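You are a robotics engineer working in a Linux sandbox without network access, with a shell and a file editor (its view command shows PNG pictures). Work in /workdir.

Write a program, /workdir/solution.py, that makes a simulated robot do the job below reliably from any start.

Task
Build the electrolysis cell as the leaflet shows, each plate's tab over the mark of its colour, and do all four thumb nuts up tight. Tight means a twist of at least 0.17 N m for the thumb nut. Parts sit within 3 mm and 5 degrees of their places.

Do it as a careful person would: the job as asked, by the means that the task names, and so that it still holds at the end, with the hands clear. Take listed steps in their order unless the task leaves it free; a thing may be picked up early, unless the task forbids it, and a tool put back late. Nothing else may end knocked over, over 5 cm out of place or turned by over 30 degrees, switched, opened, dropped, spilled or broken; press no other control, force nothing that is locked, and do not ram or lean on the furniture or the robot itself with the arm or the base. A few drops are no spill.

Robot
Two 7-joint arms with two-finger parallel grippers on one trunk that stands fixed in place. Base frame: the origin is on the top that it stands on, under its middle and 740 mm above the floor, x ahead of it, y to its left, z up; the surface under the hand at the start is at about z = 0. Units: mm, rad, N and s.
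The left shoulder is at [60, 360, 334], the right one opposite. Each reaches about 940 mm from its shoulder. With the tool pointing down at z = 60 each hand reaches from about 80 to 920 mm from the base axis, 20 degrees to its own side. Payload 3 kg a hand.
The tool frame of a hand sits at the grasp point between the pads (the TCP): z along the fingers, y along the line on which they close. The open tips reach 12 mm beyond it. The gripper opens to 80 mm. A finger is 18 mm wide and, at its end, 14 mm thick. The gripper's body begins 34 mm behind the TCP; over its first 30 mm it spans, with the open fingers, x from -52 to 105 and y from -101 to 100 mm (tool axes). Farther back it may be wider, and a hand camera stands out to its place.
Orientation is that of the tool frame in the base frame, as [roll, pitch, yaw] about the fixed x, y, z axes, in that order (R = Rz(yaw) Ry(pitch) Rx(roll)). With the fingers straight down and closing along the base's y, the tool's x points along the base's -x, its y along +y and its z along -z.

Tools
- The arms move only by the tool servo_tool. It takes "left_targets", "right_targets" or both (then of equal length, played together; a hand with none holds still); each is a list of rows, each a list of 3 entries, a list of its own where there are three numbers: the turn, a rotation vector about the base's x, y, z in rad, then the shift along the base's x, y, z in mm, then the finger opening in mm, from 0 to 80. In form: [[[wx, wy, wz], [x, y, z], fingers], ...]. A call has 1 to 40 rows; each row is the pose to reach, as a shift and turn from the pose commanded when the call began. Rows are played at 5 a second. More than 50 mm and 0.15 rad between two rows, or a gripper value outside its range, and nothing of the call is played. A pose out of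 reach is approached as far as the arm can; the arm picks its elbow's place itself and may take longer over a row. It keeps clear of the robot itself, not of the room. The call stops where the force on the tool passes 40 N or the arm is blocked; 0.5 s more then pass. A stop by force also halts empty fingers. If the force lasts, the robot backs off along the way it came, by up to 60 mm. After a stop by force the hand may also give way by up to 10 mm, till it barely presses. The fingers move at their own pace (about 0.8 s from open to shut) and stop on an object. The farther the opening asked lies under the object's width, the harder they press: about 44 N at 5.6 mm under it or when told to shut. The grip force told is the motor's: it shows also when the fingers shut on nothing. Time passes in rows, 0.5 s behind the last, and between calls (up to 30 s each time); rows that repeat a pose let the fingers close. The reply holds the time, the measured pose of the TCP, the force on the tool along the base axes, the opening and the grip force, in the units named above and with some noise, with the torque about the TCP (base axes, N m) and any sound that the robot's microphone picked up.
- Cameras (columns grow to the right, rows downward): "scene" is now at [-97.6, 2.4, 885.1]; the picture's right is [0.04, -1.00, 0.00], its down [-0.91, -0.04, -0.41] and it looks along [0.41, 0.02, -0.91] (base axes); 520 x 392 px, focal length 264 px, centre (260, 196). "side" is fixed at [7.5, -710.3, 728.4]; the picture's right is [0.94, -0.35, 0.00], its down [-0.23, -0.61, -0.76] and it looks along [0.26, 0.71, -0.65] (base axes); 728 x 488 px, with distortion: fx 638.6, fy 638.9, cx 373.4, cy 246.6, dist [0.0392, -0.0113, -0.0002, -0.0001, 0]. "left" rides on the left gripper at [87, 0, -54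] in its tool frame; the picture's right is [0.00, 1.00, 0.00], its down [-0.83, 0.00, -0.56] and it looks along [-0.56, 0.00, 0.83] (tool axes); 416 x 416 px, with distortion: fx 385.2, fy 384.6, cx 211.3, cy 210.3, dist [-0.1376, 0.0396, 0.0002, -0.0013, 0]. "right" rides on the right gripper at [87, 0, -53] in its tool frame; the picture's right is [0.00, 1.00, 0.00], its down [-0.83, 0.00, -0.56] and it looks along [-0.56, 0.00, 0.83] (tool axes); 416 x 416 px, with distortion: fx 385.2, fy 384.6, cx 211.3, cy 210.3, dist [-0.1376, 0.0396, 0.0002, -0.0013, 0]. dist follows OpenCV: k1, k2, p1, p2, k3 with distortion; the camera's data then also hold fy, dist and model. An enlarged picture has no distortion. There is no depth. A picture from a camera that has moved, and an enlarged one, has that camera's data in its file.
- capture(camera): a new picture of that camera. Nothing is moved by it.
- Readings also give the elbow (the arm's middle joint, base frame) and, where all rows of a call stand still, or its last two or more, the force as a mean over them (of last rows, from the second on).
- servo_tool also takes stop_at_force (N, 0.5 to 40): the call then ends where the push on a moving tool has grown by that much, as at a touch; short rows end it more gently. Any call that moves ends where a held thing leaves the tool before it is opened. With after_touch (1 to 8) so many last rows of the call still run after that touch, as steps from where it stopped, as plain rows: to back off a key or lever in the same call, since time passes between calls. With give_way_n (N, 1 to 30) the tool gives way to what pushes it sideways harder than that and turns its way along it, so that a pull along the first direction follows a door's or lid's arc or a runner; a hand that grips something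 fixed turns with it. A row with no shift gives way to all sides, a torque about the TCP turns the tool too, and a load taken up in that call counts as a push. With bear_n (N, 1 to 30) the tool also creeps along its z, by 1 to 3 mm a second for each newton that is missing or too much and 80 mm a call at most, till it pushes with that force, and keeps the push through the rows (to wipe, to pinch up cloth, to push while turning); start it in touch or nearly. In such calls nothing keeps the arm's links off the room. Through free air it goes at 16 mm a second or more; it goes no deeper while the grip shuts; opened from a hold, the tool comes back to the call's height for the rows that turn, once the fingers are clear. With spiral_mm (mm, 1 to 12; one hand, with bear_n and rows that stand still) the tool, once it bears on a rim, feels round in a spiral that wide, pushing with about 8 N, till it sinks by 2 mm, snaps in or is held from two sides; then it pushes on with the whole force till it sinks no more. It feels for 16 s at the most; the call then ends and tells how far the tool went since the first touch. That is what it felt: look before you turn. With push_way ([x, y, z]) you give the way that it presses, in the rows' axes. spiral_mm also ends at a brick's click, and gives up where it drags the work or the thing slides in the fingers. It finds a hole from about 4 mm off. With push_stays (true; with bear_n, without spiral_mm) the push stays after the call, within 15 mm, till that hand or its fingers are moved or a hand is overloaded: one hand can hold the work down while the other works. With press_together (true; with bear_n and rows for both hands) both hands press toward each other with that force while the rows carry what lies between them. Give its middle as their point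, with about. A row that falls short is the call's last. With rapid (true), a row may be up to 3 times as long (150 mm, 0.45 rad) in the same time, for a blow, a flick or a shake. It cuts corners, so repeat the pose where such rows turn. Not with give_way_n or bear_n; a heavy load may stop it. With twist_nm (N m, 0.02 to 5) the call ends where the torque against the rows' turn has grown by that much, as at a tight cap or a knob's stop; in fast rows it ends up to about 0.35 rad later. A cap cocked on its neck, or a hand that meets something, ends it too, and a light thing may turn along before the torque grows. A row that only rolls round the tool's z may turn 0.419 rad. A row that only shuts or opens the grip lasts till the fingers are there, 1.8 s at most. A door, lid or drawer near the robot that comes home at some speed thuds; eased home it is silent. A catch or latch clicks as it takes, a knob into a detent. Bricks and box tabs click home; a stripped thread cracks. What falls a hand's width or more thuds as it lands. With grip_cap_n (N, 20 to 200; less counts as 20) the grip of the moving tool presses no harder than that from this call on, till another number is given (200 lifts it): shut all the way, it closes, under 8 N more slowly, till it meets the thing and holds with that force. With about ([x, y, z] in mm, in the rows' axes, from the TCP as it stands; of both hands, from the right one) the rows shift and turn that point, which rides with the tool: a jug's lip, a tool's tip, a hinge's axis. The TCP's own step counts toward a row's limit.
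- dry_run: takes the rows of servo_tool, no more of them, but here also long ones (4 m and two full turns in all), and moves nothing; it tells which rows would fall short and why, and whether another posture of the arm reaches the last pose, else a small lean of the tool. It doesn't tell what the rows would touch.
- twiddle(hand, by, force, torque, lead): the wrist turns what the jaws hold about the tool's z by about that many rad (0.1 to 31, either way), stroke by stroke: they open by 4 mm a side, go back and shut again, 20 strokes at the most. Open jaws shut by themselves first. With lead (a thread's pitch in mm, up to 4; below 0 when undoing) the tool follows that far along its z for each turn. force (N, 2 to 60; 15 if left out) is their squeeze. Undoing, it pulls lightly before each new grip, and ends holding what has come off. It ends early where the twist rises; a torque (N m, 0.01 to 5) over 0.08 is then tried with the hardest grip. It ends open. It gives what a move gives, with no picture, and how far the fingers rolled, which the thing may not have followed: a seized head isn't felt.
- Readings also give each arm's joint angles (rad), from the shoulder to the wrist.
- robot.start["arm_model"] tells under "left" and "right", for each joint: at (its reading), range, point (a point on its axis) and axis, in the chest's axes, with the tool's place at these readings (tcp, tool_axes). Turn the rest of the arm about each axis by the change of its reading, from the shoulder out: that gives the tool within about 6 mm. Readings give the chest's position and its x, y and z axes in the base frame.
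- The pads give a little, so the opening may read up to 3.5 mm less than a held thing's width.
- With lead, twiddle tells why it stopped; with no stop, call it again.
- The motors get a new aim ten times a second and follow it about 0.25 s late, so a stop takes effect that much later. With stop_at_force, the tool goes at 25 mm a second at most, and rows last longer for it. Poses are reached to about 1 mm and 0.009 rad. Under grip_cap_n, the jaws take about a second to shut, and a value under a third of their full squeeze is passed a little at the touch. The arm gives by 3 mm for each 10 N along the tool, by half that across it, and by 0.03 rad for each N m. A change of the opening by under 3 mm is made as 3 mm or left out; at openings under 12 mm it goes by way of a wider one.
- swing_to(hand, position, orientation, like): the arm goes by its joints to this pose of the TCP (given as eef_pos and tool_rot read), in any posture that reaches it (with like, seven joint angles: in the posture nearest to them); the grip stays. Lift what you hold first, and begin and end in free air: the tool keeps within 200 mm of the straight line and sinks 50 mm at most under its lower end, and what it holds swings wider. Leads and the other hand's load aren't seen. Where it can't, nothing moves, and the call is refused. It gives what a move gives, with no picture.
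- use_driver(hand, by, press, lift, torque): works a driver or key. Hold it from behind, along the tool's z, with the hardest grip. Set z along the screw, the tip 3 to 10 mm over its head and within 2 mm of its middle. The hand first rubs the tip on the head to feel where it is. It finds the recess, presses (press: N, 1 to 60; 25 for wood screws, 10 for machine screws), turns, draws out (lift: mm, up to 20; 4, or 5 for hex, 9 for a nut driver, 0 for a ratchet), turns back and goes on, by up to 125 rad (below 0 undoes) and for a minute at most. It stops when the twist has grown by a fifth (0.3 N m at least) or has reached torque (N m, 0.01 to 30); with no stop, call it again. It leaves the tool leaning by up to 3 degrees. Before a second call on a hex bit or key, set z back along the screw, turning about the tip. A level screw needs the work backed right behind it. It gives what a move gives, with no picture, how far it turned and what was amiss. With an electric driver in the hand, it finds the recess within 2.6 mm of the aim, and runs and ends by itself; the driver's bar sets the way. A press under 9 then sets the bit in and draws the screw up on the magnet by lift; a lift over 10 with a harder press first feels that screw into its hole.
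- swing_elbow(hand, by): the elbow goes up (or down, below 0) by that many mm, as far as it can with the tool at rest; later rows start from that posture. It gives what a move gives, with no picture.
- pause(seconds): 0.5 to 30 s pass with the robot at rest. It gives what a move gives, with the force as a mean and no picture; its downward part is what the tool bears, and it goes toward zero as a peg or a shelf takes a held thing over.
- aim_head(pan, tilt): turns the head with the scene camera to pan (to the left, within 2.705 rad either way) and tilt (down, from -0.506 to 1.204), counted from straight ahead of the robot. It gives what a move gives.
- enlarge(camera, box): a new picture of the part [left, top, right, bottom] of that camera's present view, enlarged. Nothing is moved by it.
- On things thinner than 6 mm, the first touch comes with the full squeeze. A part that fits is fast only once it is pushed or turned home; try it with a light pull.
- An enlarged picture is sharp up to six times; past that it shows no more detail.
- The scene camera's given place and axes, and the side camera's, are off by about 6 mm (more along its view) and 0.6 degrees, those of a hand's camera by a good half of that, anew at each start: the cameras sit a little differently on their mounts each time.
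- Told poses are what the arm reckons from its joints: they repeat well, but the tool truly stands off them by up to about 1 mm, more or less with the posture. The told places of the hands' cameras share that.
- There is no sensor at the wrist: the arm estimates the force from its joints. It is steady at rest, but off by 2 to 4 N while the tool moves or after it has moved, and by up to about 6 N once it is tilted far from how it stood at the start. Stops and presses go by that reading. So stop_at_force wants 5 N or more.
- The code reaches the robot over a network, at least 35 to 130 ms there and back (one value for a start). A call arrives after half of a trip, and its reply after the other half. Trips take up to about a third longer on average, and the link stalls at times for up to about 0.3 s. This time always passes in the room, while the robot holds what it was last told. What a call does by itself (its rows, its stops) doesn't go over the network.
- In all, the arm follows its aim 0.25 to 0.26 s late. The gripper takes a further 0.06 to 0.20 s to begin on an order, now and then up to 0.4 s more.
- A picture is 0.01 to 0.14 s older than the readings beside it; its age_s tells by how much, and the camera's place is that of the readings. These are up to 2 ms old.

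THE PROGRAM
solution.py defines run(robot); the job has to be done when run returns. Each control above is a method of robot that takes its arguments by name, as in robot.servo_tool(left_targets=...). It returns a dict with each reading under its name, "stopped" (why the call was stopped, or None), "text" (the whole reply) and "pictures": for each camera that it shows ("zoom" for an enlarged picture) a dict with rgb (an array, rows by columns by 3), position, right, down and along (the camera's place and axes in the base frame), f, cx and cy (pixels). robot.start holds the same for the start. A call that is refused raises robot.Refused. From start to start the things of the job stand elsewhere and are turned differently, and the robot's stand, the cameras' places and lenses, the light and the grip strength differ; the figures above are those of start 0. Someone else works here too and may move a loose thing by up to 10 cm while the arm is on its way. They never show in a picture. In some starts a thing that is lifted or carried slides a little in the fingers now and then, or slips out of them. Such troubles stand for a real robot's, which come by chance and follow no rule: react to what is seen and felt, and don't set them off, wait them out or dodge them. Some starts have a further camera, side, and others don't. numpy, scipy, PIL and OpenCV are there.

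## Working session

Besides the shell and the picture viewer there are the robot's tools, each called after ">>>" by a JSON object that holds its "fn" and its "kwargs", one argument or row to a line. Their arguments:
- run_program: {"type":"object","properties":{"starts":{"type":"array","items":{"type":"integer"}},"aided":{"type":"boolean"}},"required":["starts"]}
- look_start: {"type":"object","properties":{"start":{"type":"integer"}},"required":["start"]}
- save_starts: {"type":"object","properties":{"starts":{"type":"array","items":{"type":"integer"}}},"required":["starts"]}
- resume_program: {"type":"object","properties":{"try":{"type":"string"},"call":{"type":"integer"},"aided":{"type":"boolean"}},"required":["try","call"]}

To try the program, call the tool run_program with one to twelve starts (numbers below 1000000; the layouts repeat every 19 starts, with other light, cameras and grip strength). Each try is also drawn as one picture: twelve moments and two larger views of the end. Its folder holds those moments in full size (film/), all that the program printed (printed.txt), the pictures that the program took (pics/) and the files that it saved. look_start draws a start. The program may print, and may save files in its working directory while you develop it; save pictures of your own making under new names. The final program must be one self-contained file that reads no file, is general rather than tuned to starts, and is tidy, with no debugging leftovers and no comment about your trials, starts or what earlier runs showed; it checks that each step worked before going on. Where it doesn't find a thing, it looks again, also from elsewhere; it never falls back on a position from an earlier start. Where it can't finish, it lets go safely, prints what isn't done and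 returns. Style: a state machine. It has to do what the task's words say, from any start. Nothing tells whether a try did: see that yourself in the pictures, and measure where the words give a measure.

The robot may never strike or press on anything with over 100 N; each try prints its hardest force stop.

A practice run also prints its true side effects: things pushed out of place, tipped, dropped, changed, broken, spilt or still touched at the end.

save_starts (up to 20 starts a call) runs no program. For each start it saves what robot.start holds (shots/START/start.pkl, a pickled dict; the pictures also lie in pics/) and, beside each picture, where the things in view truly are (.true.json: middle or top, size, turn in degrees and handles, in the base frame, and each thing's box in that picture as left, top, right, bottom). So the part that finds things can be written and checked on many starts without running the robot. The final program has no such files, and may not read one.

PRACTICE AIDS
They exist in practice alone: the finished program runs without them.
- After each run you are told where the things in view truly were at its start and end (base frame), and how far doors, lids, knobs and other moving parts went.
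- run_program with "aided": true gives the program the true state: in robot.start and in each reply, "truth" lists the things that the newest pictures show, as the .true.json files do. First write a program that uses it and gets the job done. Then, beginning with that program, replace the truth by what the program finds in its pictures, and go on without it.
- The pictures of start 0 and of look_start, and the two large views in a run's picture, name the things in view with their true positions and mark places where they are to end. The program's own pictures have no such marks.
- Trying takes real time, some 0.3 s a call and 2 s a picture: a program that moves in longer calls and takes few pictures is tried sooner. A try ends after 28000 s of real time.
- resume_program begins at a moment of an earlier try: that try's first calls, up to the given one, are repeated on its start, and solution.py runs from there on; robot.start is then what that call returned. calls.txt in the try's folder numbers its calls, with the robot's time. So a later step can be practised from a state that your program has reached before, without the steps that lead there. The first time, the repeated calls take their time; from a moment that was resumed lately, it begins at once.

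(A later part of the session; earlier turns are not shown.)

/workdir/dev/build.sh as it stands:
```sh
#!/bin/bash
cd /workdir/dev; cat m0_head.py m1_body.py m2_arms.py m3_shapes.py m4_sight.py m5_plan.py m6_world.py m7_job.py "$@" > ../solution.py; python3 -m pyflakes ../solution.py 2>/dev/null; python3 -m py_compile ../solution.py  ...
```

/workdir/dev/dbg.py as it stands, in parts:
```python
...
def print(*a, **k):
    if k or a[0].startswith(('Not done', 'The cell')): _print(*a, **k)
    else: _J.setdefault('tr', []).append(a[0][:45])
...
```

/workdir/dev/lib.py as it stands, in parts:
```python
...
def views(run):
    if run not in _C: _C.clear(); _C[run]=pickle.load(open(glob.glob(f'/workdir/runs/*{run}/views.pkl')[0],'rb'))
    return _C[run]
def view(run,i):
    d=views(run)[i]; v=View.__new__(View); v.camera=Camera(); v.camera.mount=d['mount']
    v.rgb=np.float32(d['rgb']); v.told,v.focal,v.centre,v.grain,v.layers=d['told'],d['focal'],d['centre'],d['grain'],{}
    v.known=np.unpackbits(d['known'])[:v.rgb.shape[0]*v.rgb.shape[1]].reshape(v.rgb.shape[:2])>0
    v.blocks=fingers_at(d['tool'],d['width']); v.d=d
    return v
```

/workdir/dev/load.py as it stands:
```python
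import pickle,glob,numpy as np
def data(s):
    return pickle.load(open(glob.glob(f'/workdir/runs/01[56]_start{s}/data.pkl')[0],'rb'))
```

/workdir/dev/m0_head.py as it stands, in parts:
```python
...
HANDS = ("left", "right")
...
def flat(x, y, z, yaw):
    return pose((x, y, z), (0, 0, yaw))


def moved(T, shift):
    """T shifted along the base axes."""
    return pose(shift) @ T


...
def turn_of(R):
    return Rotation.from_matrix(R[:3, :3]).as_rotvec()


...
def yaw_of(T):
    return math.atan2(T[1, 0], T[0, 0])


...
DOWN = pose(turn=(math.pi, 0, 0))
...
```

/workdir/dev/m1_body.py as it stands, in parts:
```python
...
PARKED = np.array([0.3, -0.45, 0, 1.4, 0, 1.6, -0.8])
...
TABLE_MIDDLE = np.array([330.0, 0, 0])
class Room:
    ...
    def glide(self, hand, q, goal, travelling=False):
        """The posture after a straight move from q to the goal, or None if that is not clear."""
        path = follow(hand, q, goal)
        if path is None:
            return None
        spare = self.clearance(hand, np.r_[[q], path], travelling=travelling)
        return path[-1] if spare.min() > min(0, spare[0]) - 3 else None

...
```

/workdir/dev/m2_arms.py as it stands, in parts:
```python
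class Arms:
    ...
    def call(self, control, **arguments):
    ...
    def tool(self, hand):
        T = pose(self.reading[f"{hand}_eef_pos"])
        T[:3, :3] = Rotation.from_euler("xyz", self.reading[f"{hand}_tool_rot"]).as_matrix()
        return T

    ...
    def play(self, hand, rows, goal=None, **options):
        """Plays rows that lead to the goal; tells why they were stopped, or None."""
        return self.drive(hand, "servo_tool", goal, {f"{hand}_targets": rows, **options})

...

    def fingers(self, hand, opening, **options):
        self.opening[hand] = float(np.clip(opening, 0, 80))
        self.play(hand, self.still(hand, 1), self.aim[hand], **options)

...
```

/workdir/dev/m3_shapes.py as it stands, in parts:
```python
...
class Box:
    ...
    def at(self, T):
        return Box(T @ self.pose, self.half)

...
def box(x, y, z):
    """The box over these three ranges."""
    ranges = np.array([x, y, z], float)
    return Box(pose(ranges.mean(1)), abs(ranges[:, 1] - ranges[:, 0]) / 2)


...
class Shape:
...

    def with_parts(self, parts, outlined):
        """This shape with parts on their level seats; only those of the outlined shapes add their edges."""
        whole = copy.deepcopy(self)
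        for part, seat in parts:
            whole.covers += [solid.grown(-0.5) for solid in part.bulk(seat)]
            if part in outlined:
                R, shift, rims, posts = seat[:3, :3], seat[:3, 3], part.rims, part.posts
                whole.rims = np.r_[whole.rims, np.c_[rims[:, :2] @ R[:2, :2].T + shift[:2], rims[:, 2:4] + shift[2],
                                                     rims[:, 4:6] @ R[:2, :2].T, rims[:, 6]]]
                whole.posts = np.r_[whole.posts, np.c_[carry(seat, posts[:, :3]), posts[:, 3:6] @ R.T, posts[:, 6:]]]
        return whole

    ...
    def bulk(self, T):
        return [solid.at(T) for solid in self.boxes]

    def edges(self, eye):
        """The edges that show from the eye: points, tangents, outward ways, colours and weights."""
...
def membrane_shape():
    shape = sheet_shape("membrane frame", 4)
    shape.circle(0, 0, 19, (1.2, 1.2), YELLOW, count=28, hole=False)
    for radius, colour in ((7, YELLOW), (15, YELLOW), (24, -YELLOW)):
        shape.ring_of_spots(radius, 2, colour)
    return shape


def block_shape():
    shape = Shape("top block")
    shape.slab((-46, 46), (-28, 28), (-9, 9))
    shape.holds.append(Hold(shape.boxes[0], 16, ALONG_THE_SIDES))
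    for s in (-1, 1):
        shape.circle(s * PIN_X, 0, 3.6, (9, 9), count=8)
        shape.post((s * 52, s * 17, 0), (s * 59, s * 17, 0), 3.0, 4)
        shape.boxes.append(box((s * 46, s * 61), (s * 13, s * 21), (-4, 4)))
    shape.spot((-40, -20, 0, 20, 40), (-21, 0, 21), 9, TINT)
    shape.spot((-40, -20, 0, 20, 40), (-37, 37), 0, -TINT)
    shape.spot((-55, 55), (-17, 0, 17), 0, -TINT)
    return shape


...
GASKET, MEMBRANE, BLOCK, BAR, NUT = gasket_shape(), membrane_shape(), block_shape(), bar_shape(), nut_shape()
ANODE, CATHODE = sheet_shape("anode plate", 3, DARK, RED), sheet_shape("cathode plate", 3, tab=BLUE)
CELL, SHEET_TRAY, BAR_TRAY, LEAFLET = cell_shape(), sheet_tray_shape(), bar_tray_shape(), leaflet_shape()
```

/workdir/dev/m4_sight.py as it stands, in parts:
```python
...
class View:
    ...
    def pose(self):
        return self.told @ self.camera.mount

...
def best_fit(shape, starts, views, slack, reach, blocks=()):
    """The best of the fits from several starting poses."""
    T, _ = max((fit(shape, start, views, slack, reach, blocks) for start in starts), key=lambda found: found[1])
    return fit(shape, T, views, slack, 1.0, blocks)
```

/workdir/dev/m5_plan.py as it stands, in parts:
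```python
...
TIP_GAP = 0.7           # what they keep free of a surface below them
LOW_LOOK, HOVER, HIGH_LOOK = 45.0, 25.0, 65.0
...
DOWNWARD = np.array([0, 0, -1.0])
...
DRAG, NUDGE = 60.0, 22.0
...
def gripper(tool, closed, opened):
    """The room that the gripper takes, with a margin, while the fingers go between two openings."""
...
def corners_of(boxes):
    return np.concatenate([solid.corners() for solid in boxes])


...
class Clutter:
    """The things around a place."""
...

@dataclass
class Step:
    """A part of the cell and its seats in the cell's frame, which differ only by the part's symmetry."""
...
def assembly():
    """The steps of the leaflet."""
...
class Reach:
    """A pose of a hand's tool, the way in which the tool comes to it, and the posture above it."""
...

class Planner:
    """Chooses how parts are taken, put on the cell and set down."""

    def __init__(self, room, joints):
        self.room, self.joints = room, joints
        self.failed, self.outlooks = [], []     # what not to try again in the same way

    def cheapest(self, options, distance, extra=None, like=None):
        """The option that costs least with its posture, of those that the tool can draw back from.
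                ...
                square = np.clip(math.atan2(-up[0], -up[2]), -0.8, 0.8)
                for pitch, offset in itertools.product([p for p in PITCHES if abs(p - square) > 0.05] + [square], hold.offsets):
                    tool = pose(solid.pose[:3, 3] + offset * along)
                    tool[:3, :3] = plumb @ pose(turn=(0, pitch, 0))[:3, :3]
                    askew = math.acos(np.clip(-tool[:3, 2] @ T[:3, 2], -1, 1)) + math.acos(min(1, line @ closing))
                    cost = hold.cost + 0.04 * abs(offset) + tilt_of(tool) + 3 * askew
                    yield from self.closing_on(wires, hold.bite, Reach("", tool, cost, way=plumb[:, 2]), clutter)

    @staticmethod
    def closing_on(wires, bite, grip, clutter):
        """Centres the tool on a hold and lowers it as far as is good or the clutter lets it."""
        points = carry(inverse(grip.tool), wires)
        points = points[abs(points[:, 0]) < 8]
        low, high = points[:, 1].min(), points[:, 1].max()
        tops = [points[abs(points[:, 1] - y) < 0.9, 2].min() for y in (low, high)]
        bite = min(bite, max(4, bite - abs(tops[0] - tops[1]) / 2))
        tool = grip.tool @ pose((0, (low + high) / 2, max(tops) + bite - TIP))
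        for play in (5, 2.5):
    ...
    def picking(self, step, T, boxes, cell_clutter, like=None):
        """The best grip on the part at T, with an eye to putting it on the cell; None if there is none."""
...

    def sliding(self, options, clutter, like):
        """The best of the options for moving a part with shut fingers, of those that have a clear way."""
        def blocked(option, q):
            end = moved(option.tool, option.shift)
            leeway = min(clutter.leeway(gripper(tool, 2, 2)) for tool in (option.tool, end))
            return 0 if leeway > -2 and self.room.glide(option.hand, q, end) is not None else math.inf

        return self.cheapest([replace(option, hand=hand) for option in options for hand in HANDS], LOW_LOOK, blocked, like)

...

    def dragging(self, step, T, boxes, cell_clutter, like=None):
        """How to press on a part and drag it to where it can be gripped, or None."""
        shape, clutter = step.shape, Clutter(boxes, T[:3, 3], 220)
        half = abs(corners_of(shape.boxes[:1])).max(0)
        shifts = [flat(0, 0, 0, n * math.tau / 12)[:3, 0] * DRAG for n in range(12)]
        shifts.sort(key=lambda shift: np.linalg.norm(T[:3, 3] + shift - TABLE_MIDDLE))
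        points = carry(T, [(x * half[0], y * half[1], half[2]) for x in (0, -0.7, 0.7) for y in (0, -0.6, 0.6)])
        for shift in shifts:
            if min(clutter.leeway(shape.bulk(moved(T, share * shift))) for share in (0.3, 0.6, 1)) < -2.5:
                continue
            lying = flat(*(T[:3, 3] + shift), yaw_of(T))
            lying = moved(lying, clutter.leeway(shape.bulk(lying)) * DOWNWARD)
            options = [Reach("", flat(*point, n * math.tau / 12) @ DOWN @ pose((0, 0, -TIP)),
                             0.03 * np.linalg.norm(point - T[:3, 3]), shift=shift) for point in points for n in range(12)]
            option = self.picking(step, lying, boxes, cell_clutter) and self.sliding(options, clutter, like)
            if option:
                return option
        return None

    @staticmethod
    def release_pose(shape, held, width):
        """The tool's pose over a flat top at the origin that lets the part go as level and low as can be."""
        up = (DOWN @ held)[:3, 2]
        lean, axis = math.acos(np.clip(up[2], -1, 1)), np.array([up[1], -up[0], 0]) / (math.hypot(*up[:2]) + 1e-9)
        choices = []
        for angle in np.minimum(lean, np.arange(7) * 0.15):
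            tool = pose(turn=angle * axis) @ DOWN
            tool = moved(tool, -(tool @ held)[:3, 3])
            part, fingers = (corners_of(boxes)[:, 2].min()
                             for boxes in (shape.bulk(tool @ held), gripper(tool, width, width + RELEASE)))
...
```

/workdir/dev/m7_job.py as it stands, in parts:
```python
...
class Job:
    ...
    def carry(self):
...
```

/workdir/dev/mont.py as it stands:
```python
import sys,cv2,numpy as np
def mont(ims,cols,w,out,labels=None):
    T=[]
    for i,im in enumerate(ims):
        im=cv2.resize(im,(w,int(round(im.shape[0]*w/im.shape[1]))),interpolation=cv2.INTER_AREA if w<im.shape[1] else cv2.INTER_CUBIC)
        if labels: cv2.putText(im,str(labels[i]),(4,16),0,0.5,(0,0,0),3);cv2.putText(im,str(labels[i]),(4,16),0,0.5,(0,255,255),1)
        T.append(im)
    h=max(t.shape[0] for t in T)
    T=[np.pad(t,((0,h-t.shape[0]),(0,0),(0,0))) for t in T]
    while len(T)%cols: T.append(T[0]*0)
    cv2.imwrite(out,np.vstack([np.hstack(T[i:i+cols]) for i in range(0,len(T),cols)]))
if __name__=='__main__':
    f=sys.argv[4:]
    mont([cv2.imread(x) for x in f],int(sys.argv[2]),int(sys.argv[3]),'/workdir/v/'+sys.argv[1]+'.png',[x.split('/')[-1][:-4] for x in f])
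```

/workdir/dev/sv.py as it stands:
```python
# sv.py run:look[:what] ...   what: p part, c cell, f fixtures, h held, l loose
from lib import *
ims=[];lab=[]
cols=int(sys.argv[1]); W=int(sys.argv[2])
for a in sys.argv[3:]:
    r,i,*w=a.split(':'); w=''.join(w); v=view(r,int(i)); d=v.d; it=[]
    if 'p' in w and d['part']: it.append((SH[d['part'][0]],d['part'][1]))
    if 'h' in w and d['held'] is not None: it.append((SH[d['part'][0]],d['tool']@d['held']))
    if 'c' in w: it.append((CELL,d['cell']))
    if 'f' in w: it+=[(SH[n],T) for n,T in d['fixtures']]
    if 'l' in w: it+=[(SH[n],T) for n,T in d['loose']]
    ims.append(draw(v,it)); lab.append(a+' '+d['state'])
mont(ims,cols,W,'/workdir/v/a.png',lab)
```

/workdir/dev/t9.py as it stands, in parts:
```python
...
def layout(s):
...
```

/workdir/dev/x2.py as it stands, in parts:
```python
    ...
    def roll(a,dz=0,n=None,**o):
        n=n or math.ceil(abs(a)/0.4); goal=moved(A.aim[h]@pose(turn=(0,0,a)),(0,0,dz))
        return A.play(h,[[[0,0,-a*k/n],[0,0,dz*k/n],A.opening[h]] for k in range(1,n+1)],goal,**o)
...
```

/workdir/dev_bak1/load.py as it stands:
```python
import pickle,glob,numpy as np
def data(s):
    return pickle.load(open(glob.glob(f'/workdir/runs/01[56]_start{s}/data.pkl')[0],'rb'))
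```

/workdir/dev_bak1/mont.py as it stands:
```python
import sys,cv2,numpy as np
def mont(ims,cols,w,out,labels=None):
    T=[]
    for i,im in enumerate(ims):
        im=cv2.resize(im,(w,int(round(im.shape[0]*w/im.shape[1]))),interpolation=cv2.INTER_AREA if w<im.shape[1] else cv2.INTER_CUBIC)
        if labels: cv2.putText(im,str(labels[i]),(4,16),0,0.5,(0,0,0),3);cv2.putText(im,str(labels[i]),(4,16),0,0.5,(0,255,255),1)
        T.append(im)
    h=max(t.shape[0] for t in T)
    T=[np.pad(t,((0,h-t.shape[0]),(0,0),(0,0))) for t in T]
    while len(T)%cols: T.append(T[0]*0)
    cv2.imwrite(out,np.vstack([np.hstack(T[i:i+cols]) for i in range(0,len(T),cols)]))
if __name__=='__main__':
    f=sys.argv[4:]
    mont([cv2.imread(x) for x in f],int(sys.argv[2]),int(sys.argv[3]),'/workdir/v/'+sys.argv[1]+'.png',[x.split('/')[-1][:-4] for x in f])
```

```bash
cd /workdir; sed -n '640,700p' runs/023_start6/log.txt | cut -c1-210 | grep -v '^  #.* swing'; cat dev/t9.py
```

```text
  #407 640.7 servo r  [ 404.1 -353.3   52.8] y-164 t0 w 34.1 F [-0.9, -0.2, 0.5] Mz 0.03  
  #408 642.2 servo r {'stop_at_force': 8.0} [ 404.2 -353.    32.6] y-164 t0 w 34.1 F [0.0, 0.5, 0.7] Mz 0.2  
  #409 643.7 servo r {'stop_at_force': 5.0} [ 404.4 -352.8   18.3] y-164 t0 w 34.1 F [-0.4, 2.4, 0.4] Mz 0.04  
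  #410 645.1 servo r {'grip_cap_n': 30} [ 404.3 -352.8   18.4] y-164 t0 w 22.2 F [-0.7, 2.3, 0.7] Mz 0.04  
  #411 646.6 servo r {'stop_at_force': 12.0} [ 403.8 -352.8   33. ] y-164 t0 w 22.2 F [-1.2, 0.2, 0.6] Mz -0.09  
  #412 647.8 servo r  [ 403.7 -352.5   63.3] y-164 t0 w 22.2 F [-2.4, 0.3, 0.2] Mz -0.13  
  #413 649.1 servo r  [ 403.9 -352.4  127.9] y-164 t0 w 22.2 F [-0.7, 0.3, 1.0] Mz -0.06  
CARRY thumb nut 9
  look 74 r
    best_fit thumb nut (402.1 -352.4 122.0 y-104 t1) 0.54  err[-0.9 -0.4  1. ] tt0
   plan right (341.8 -47.4 85.4 y8 t180) c0.4 w24.0 o0   part (404.1 -352.8 11.1 y-104 t0) held (2.0 0.5 5.9 y-60 t179) cpu0
ALIGN thumb nut 9
  look 75 r
    best_fit thumb nut (343.5 -48.1 169.2 y68 t1) 0.54  err[ 1.5 -0.1  1.2] tt0
    best_fit cell base (363.7 -4.7 0.2 y7 t0) 0.69  err[-0.3  0.3  0.2] tt0
    fit cell base (363.8 -4.8 0.2 y7 t0) 0.67  err[-0.2  0.2  0.2] tt0
  #419 657.4 servo r  [342.3 -47.3 125.7] y7 t0 w 22.2 F [-0.7, 0.7, 0.8] Mz 0.02  
  #420 659.0 servo r {'stop_at_force': 8.0} [342.  -47.4 100.8] y8 t0 w 22.2 F [-2.3, 1.0, 0.8] Mz 0.04  
  look 76 r
    best_fit thumb nut (343.8 -47.7 95.0 y68 t1) 0.54  err[ 1.8 -0.7  1. ] tt0
    best_fit cell base (364.3 -5.2 0.1 y7 t0) 0.51  err[ 0.3 -0.2  0.1] tt0
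    fit cell base (363.9 -5.3 0.1 y7 t0) 0.61  err[-0.1 -0.3  0.1] tt0
   plan right (341.2 -48.0 85.5 y7 t180) c-1.5 w24.0 o0   part (404.1 -352.8 11.1 y-104 t0) held (1.8 0.5 6.0 y-60 t179) cpu1
THREAD thumb nut 9
  #423 661.7 servo r  [341.7 -47.6  96.1] y8 t0 w 22.2 F [-1.0, 0.8, 0.4] Mz 0.23  
  #424 662.6 servo r  [341.5 -47.7  96. ] y8 t0 w 22.2 F [-1.2, 0.4, 0.2] Mz 0.22  
  #425 663.4 servo r  [341.5 -47.7  95.9] y8 t0 w 22.2 F [-1.2, 0.5, 0.2] Mz 0.21  
  #426 664.3 servo r  [341.6 -47.8  95.8] y7 t0 w 22.2 F [-1.4, -0.5, -0.6] Mz 0.14  
  #427 665.6 servo r {'stop_at_force': 5.0} [340.6 -48.2  94. ] y7 t0 w 22.2 F [-0.9, 0.1, 1.0] Mz 0.06 stopped in row 3 (right hand): the force on the tool changed by as muc 
  #428 670.9 servo r {'bear_n': 8.0, 'spiral_mm': 3, 'push_way': [0, 0, -1]} [340.5 -48.3  93.7] y7 t0 w 21.4 F [-1.3, 0.6, 2.1] Mz 0.15 stopped in row 2 (right hand): it sank and bears again, or is held fro ['
TROUBLE thread the thumb nut does not go on to its rod
RECOVER thumb nut 9
  #429 672.0 servo r  [340.7 -48.  130.1] y7 t0 w 10.2 F [-0.6, 1.5, -0.1] Mz -0.01 stopped in row 2 (right hand): the held thing left the tool; the comma 
TROUBLE recover the part slipped out of the fingers
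RECOVER thumb nut 9
  #430 673.2 servo r  [340.7 -47.9 130.2] y7 t0 w 31.7 F [-1.1, 0.8, 0.0] Mz 0.0  
REVISIT thumb nut 9
  #431 674.5 servo r  [332.5 -48.  177.6] y0 t0 w 31.7 F [-1.5, 1.4, 0.8] Mz -0.06  
CHECK thumb nut 9
  look 77 r
    best_fit cell base (362.5 -11.4 0.2 y9 t0) 0.63  err[-0.5  0.6  0.2] tt0
    fit cell base (362.1 -11.4 0.2 y9 t0) 0.62  err[-0.9  0.6  0.2] tt0
    best_fit thumb nut (342.8 -55.3 85.1 y69 t0) 0.65  err[-0.2 -0.3  0.1] tt0
RUN_DOWN thumb nut 9
  #434 678.1 servo r  [341.9 -55.1 176.3] y39 t0 w 31.7 F [-1.6, 0.6, 0.0] Mz 0.06  
  #435 679.5 servo r  [341.9 -55.1 176.2] y39 t0 w 34.7 F [-1.3, 0.7, -0.2] Mz 0.05  
  #436 680.7 servo r  [342.3 -54.7 121.7] y39 t0 w 34.7 F [-2.3, 0.7, 0.8] Mz 0.09  
  look 78 r
    best_fit cell base (362.6 -12.0 -0.0 y9 t0) 0.54  err[-0.4 -0.  -0. ] tt0
    fit cell base (362.8 -12.0 -0.1 y9 t0) 0.56  err[-0.2  0.  -0.1] tt0
  #439 683.2 servo r  [343.4 -55.4 111.9] y39 t0 w 34.7 F [-1.1, 0.3, 0.7] Mz 0.06  
  #440 684.6 servo r {'stop_at_force': 8.0} [343.6 -55.2  92.3] y39 t0 w 34.7 F [-2.1, -1.4, 0.3] Mz 0.18  
  #441 685.5 servo r  [343.6 -55.6  92.3] y39 t0 w 34.7 F [-1.1, 1.4, 0.8] Mz 0.11  
  #442 686.4 servo r  [343.6 -55.4  92.3] y39 t0 w 34.7 F [-1.1, 1.4, 0.7] Mz 0.11  
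  #443 687.2 servo r  [343.6 -55.5  92.3] y39 t0 w 34.7 F [-1.1, 1.4, 0.8] Mz 0.11  
  #444 688.0 servo r  [343.6 -55.5  92.3] y39 t0 w 34.7 F [-1.1, 1.5, 0.7] Mz 0.11  
  #445 755.8 twidd r {'by': 31, 'lead': 1, 'force': 15, 'torque': 0.15} [343.8 -55.1  92.8] y88 t0 w 36.6 F [-1.7, -0.2, 0.5] Mz 0.03  ['fingers rolled: 21.118', 'strokes: 7']
  #446 757.1 servo r  [343.  -55.4 117.5] y88 t0 w 33.6 F [-1.9, 0.0, 1.0] Mz -0.09  
  #447 758.4 servo r  [342.7 -55.6 152.8] y88 t0 w 33.6 F [-1.5, -0.4, -0.1] Mz -0.06  
  #448 759.2 servo r  [342.6 -55.4 177.4] y88 t0 w 33.6 F [-1.7, 1.2, 1.4] Mz -0.02  
from lib import *
import time,json
R=pickle.load(open('t3.pkl','rb')); S6=pickle.load(open('t6.pkl','rb'))
def layout(s):
    D=data(s); truth=D[0]['truth']; room=Room(); things=[]
    for t in truth:
        T=tpose(t); sh=NAMES.get(t['name'])
        if t['name']=='leaflet': room.leaflet=T
        elif sh is CELL: room.cell=T
        else:
            T[2,3]=np.mean(t['foot_top_z'])
            if t['tilt']:
                r=min([r for r in R if r['s']==s and r['name']==sh.name],key=lambda r:apart(r['T'],T)[0]); T=tidied(sh,r['T1'] if r['a1']>r['a'] else r['T']).copy()
            things.append([sh,T])
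    C=S6[s,'cell base'][0][0]; d=(room.cell-C)[:3,3]*(1,1,0)
    fixed=[b.grown(3) for b in LEAFLET.bulk(room.leaflet)]+CELL.bulk(room.cell)
    for sh in(SHEET_TRAY,BAR_TRAY):
        T=moved(S6[s,sh.name][0][0],d); T=flat(*T[:2,3],0,yaw_of(T))
        V=[]
        for x in D:
            if x['tag'].startswith('high') and np.linalg.norm((x['tool']-T)[:2,3])<120:
                c=Camera(); c.mount,c.grey=M[s,x['hand']]; V.append(View(c,[x['pic']],fingers_at(x['tool'],80)))
        T2,a=best_fit(sh,[T@flat(x,y,0,0) for x in(-4,0,4) for y in(-4,0,4)],V,LEVEL,3,[b for q,P in things for b in q.bulk(P)]) if V else (T,0)
        pass
        fixed+=sh.bulk(T2)
    return room,things,fixed
M=pickle.load(open('mounts.pkl','rb'))
if __name__=='__main__':
  for s in [int(a) for a in sys.argv[1:]] or range(1,17):
    print(s,end=''); room,things,fixed=layout(s); P=Planner(room,lambda h:PARKED); placed=[]; line=''
    for step in assembly():
        t0=time.time(); best=None; cc=Clutter(CELL.bulk(room.cell)+placed+fixed[:1],room.cell[:3,3])
        for k,(sh,T) in enumerate(things):
            if sh is not step.shape: continue
            boxes=fixed+placed+[b for j,(q,X) in enumerate(things) if j!=k for b in q.bulk(X)]
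            for bx in ([b for b in fixed if b.half[0]>70 and b.half[1]<140],boxes):
                drop=Clutter(bx,T[:3,3]).leeway(sh.bulk(T))
                if (drop<2.5 if bx is not boxes else abs(drop)<3): T=moved(T,(0,0,-drop)); break
            g=P.picking(step,T,boxes,cc)
            c=g.cost if g else 999
            if best is None or c<best[0]: best=(c,k,g,T,boxes)
        c,k,g,T,boxes=best; things.pop(k); placed+=step.shape.bulk(room.cell@step.seats[0])
        if c>4 or g.on_floor or tilt_of(T)>.1 or (g.width<40 and step.shape is GASKET):
          line+=f" {step.shape.name[:4]}{'/%d'%math.degrees(tilt_of(T)) if tilt_of(T)>.1 else ''}:"+(f"{g.hand[0]}{c:.1f}w{g.width:.0f}"+(f"t{math.degrees(tilt_of(g.tool)):.0f}" if tilt_of(g.tool)>.05 else '')+('f' if g.on_floor else '') if g else f'NONE{T[:3,3].round()}')+f"({time.time()-t0:.0f}s)"
        if not g:
            t0=time.time(); o=P.righting(step.shape,T,boxes) or P.dragging(step,T,boxes,cc); line+=f' {"right" if o.on_floor else "drag"} {o.hand} {o.shift.round()} {time.time()-t0:.0f}s' if o else ' STUCK'
        if g and P.placing(step,g.hand,inverse(g.tool)@T,g.width,cc) is None:
            t0=time.time(); P.joints=lambda h:g.high if h==g.hand else PARKED
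            o,L=P.setting_down(step,g.hand,inverse(g.tool)@T,g.width,boxes,cc); P.joints=lambda h:PARKED
            line+=f"->{L[:3,3].round()}t{math.degrees(tilt_of(o.tool)):.0f}({time.time()-t0:.0f}s)"
    print(line,flush=True)
```

```bash
cd /workdir/dev; cat > t17.py <<'E'
from lib import *
res={}
for run in ('023_start3','023_start4','023_start6','020_start14','020_start16','020_start9'):
    try: V=views(run)
    except Exception as e: print(run,e); continue
    for i,d in enumerate(V):
        if d.get('held') is None or not d['part'] or d['part'][0]!='thumb nut' or not d['truth']: continue
        if 'mount' not in d: continue
        v=view(run,i); tool=d['tool']; w=d['width']
        t=min([t for t in d['truth'] if t['name']=='thumb nut'],key=lambda t:math.dist(t['centre'],tool[:3,3]))
        if math.dist(t['centre'],tool[:3,3])>15: continue
        for name,m,sl in (('old',-2,(3,1,3)),('m1.5',1.5,(3,1,3)),('m3',3,(3,1,3)),('m1.5t',1.5,(.8,.5,.8)),('m3t',3,(.8,.5,.8))):
            v.blocks=[box((-12,12),(s*(w/2+m),s*(w/2+32)),(-34,14)).at(tool) for s in(-1,1)]; v.layers={}
            held=pose((0,0,7))@pose(turn=turn_of(d['held']))
            starts=[tool@pose((x,0,z))@held for x in (-3,0,3) for z in (-3,0,3)]
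            T,s=best_fit(NUT,starts,[v],(*sl,.02,.02,.01),2.5)
            e=(T[:3,3]-t['centre'])@tool[:3,:3]
            res.setdefault(name,[]).append((*e,s))
        res.setdefault('truth',[]).append((*((t['centre']-tool[:3,3])@tool[:3,:3]),0))
for k,r in res.items():
    r=np.array(r); print(k,len(r),'mean',r.mean(0),'sd',r.std(0),'max',abs(r).max(0),'min score',r[:,3].min())
E
python3 t17.py
```

```text
old 97 mean [ 0.82  0.11 -0.49  0.6 ] sd [0.61 0.37 0.4  0.05] max [1.98 0.99 1.66 0.68] min score 0.4305805978744756
m1.5 97 mean [-0.05  0.12  0.02  0.57] sd [0.42 0.36 0.39 0.07] max [1.17 0.91 1.17 0.72] min score 0.35283174156294744
m3 97 mean [-0.06  0.12  0.03  0.57] sd [0.44 0.36 0.4  0.07] max [1.17 0.91 1.17 0.72] min score 0.334677829047986
m1.5t 97 mean [ 0.01  0.12 -0.01  0.58] sd [0.47 0.36 0.44 0.07] max [1.33 0.91 1.16 0.7 ] min score 0.33609882281092934
m3t 97 mean [-0.01  0.12  0.    0.57] sd [0.49 0.36 0.45 0.07] max [1.33 0.89 1.19 0.72] min score 0.33958741511750007
truth 97 mean [ 0.17 -0.04  8.57  0.  ] sd [0.46 0.35 2.15 0.  ] max [ 1.7  0.8 12.2  0. ] min score 0.0
```

```bash
cd /workdir/dev; cp -r /workdir/dev /workdir/dev_bak2; python3 - <<'E'
import re
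def sub(f,a,b,c=1):
    s=open(f).read(); assert s.count(a)>=1,(f,a); assert c==0 or s.count(a)==c,(f,a,s.count(a)); open(f,'w').write(s.replace(a,b))
# arms
sub('m2_arms.py','''    def fingers(self, hand, opening, **options):''','''    def roll(self, hand, angle, sink=0.0, step=0.4, **options):
        """Turns the upright tool clockwise, as seen from above, and lowers it meanwhile."""
        count = math.ceil(abs(angle) / step)
        rows = [[[0, 0, -angle * n / count], [0, 0, -sink * n / count], self.opening[hand]] for n in range(1, count + 1)]
        self.play(hand, rows, moved(self.aim[hand] @ flat(0, 0, 0, angle), (0, 0, -sink)), **options)

    def torque(self, hand):
        """The torque about the upright on the resting tool."""
        return self.call("pause", seconds=0.5)[f"{hand}_moment"][2]

    def fingers(self, hand, opening, **options):''')
# shapes
sub('m3_shapes.py','''        """This shape with parts on their level seats; only those of the outlined shapes add their edges."""
        whole = copy.deepcopy(self)
        for part, seat in parts:
''','''        """This shape with things that lie level on it; only those of the outlined shapes add their edges."""
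        whole = copy.deepcopy(self)
        for part, seat in ((thing.shape, thing.pose) for thing in things):
''')
sub('m3_shapes.py','def with_parts(self, parts, outlined):','def with_parts(self, things, outlined):')
# planner
s=open('m5_plan.py').read()
a=s.index('    def sliding(self'); b=s.index('    @staticmethod\n    def release_pose')
s=s[:a]+'''    def dragging(self, step, T, boxes, cell_clutter, like=None):
        """How to press on a part with shut fingers and drag it to where it can be gripped, or None."""
        shape, clutter = step.shape, Clutter(boxes, T[:3, 3], 220)
        top, half = Clutter(shape.bulk(T), T[:3, 3]), abs(corners_of(shape.boxes[:1])).max(0)
        presses = []
        for x, y, n in itertools.product((0, -0.7, 0.7), (0, -0.6, 0.6), range(12)):
            tool = flat(*carry(T, half * (x, y, 1)), n * math.tau / 12) @ DOWN
            tool = moved(tool, (top.leeway(gripper(tool, 2, 2)) + TIP_GAP) * DOWNWARD)
            presses.append((tool, 0.03 * math.dist(tool[:2, 3], T[:2, 3]) + 0.1 * tool[2, 3]))

        def blocked(option, q):
            end = moved(option.tool, option.shift)
            leeway = min(clutter.leeway(gripper(tool, 2, 2)) for tool in (option.tool, end))
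            return 0 if leeway > -2 and self.room.glide(option.hand, q, end) is not None else math.inf

        shifts = [flat(0, 0, 0, n * math.tau / 12)[:3, 0] * DRAG for n in range(12)]
        shifts.sort(key=lambda shift: np.linalg.norm(T[:3, 3] + shift - TABLE_MIDDLE) - 5 * shift @ T[:3, 2])
        for shift in shifts:
            if min(clutter.leeway(shape.bulk(moved(T, share * shift))) for share in (0.3, 0.6, 1)) < -2.5:
                continue
            lying = flat(*(T[:3, 3] + shift), yaw_of(T))
            lying = moved(lying, clutter.leeway(shape.bulk(lying)) * DOWNWARD)
            options = [Reach(hand, tool, cost, shift=shift) for tool, cost in presses for hand in HANDS]
            option = self.picking(step, lying, boxes, cell_clutter) and self.cheapest(options, LOW_LOOK, blocked, like)
            if option:
                return option
        return None

'''+s[b:]
open('m5_plan2.py','w').write(s)
E
cat > t18.py <<'E'
from t9 import *
import lib
P2={}; exec(compile(open('m5_plan2.py').read().replace('class Planner','class Planner2').split('@dataclass\nclass Reach')[0][:0]+'class Planner2'+open('m5_plan2.py').read().split('class Planner')[1],'p2','exec'),lib.__dict__)
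for s,name in ((4,'cathode plate'),(13,'membrane frame'),(3,'top block')):
    room,things,fixed=layout(s); P=lib.Planner2(room,lambda h:PARKED); placed=[]
    for step in assembly():
        k=[k for k,(sh,T) in enumerate(things) if sh is step.shape][0]; sh,T=things[k]
        if sh.name==name:
            cc=Clutter(CELL.bulk(room.cell)+placed+fixed[:1],room.cell[:3,3])
            boxes=fixed+placed+[b for j,(q,X) in enumerate(things) if j!=k for b in q.bulk(X)]
            for bx in ([b for b in fixed if b.half[0]>70 and b.half[1]<140],boxes):
                drop=Clutter(bx,T[:3,3]).leeway(sh.bulk(T))
                if (drop<2.5 if bx is not boxes else abs(drop)<3): T=moved(T,(0,0,-drop)); break
            t0=time.time(); o=P.dragging(step,T,boxes,cc)
            print(s,name,T[:3,3],'normal',T[:3,2],o and (o.hand,o.tool[:3,3],o.shift,round(o.cost,1)),time.time()-t0)
            cl=Clutter(boxes,T[:3,3],220)
            for n in range(12):
                sft=flat(0,0,0,n*math.tau/12)[:3,0]*60; print('  ',sft[:2].round(),round(min(cl.leeway(sh.bulk(moved(T,f*sft))) for f in (.3,.6,1)),1),end='')
            print(); break
        things.pop(k); placed+=step.shape.bulk(room.cell@step.seats[0])
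E
python3 t18.py; python3 sv.py 2 700 023_start4:28:fl 023_start4:33:fl; ls /workdir/shots/13/pics /workdir/shots/4/pics
```

```text
4 cathode plate [285.99 315.27  18.56] normal [ 0.46 -0.01  0.89] ('right', array([301.59, 314.64,  32.93]), array([ -0., -60.,   0.]), np.float64(4.2)) 1.0154969692230225
   [60.  0.] -13.6   [52. 30.] -13.4   [30. 52.] -14.0   [ 0. 60.] -0.2   [-30.  52.] -13.9   [-52.  30.] -13.2   [-60.   0.] -13.6   [-52. -30.] -13.8   [-30. -52.] -13.5   [ -0. -60.] -0.0   [ 30. -52.] -12.7   [ 52. -30.] -13.7
13 membrane frame [384.51 353.43  18.01] normal [0.4  0.   0.91] ('right', array([400.65, 354.36,  29.72]), array([ 51.96, -30.  ,   0.  ]), np.float64(4.1)) 0.666856050491333
   [60.  0.] -0.0   [52. 30.] 0.0   [30. 52.] 0.0   [ 0. 60.] 0.0   [-30.  52.] -13.1   [-52.  30.] -12.7   [-60.   0.] -13.8   [-52. -30.] -12.8   [-30. -52.] -12.0   [ -0. -60.] -0.1   [ 30. -52.] -0.1   [ 52. -30.] -0.1
3 top block [ 154. -234.    9.] normal [0. 0. 1.] ('left', array([ 167.06, -223.43,   30.  ]), array([51.96, 30.  ,  0.  ]), np.float64(4.6)) 1.2465415000915527
   [60.  0.] -0.0   [52. 30.] -0.0   [30. 52.] -12.0   [ 0. 60.] -12.0   [-30.  52.] -12.0   [-52.  30.] -0.0   [-60.   0.] -0.0   [-52. -30.] -0.0   [-30. -52.] -0.0   [ -0. -60.] -0.0   [ 30. -52.] -0.0   [ 52. -30.] -0.0
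/workdir/shots/13/pics:
000_left.json
000_left.png
000_left.true.json
000_right.json
000_right.png
000_right.true.json
000_scene.json
000_scene.png
000_scene.true.json
000_side.json
000_side.png
000_side.true.json

/workdir/shots/4/pics:
000_left.json
000_left.png
000_left.true.json
000_right.json
000_right.png
000_right.true.json
000_scene.json
000_scene.png
000_scene.true.json
000_side.json
000_side.png
000_side.true.json
```

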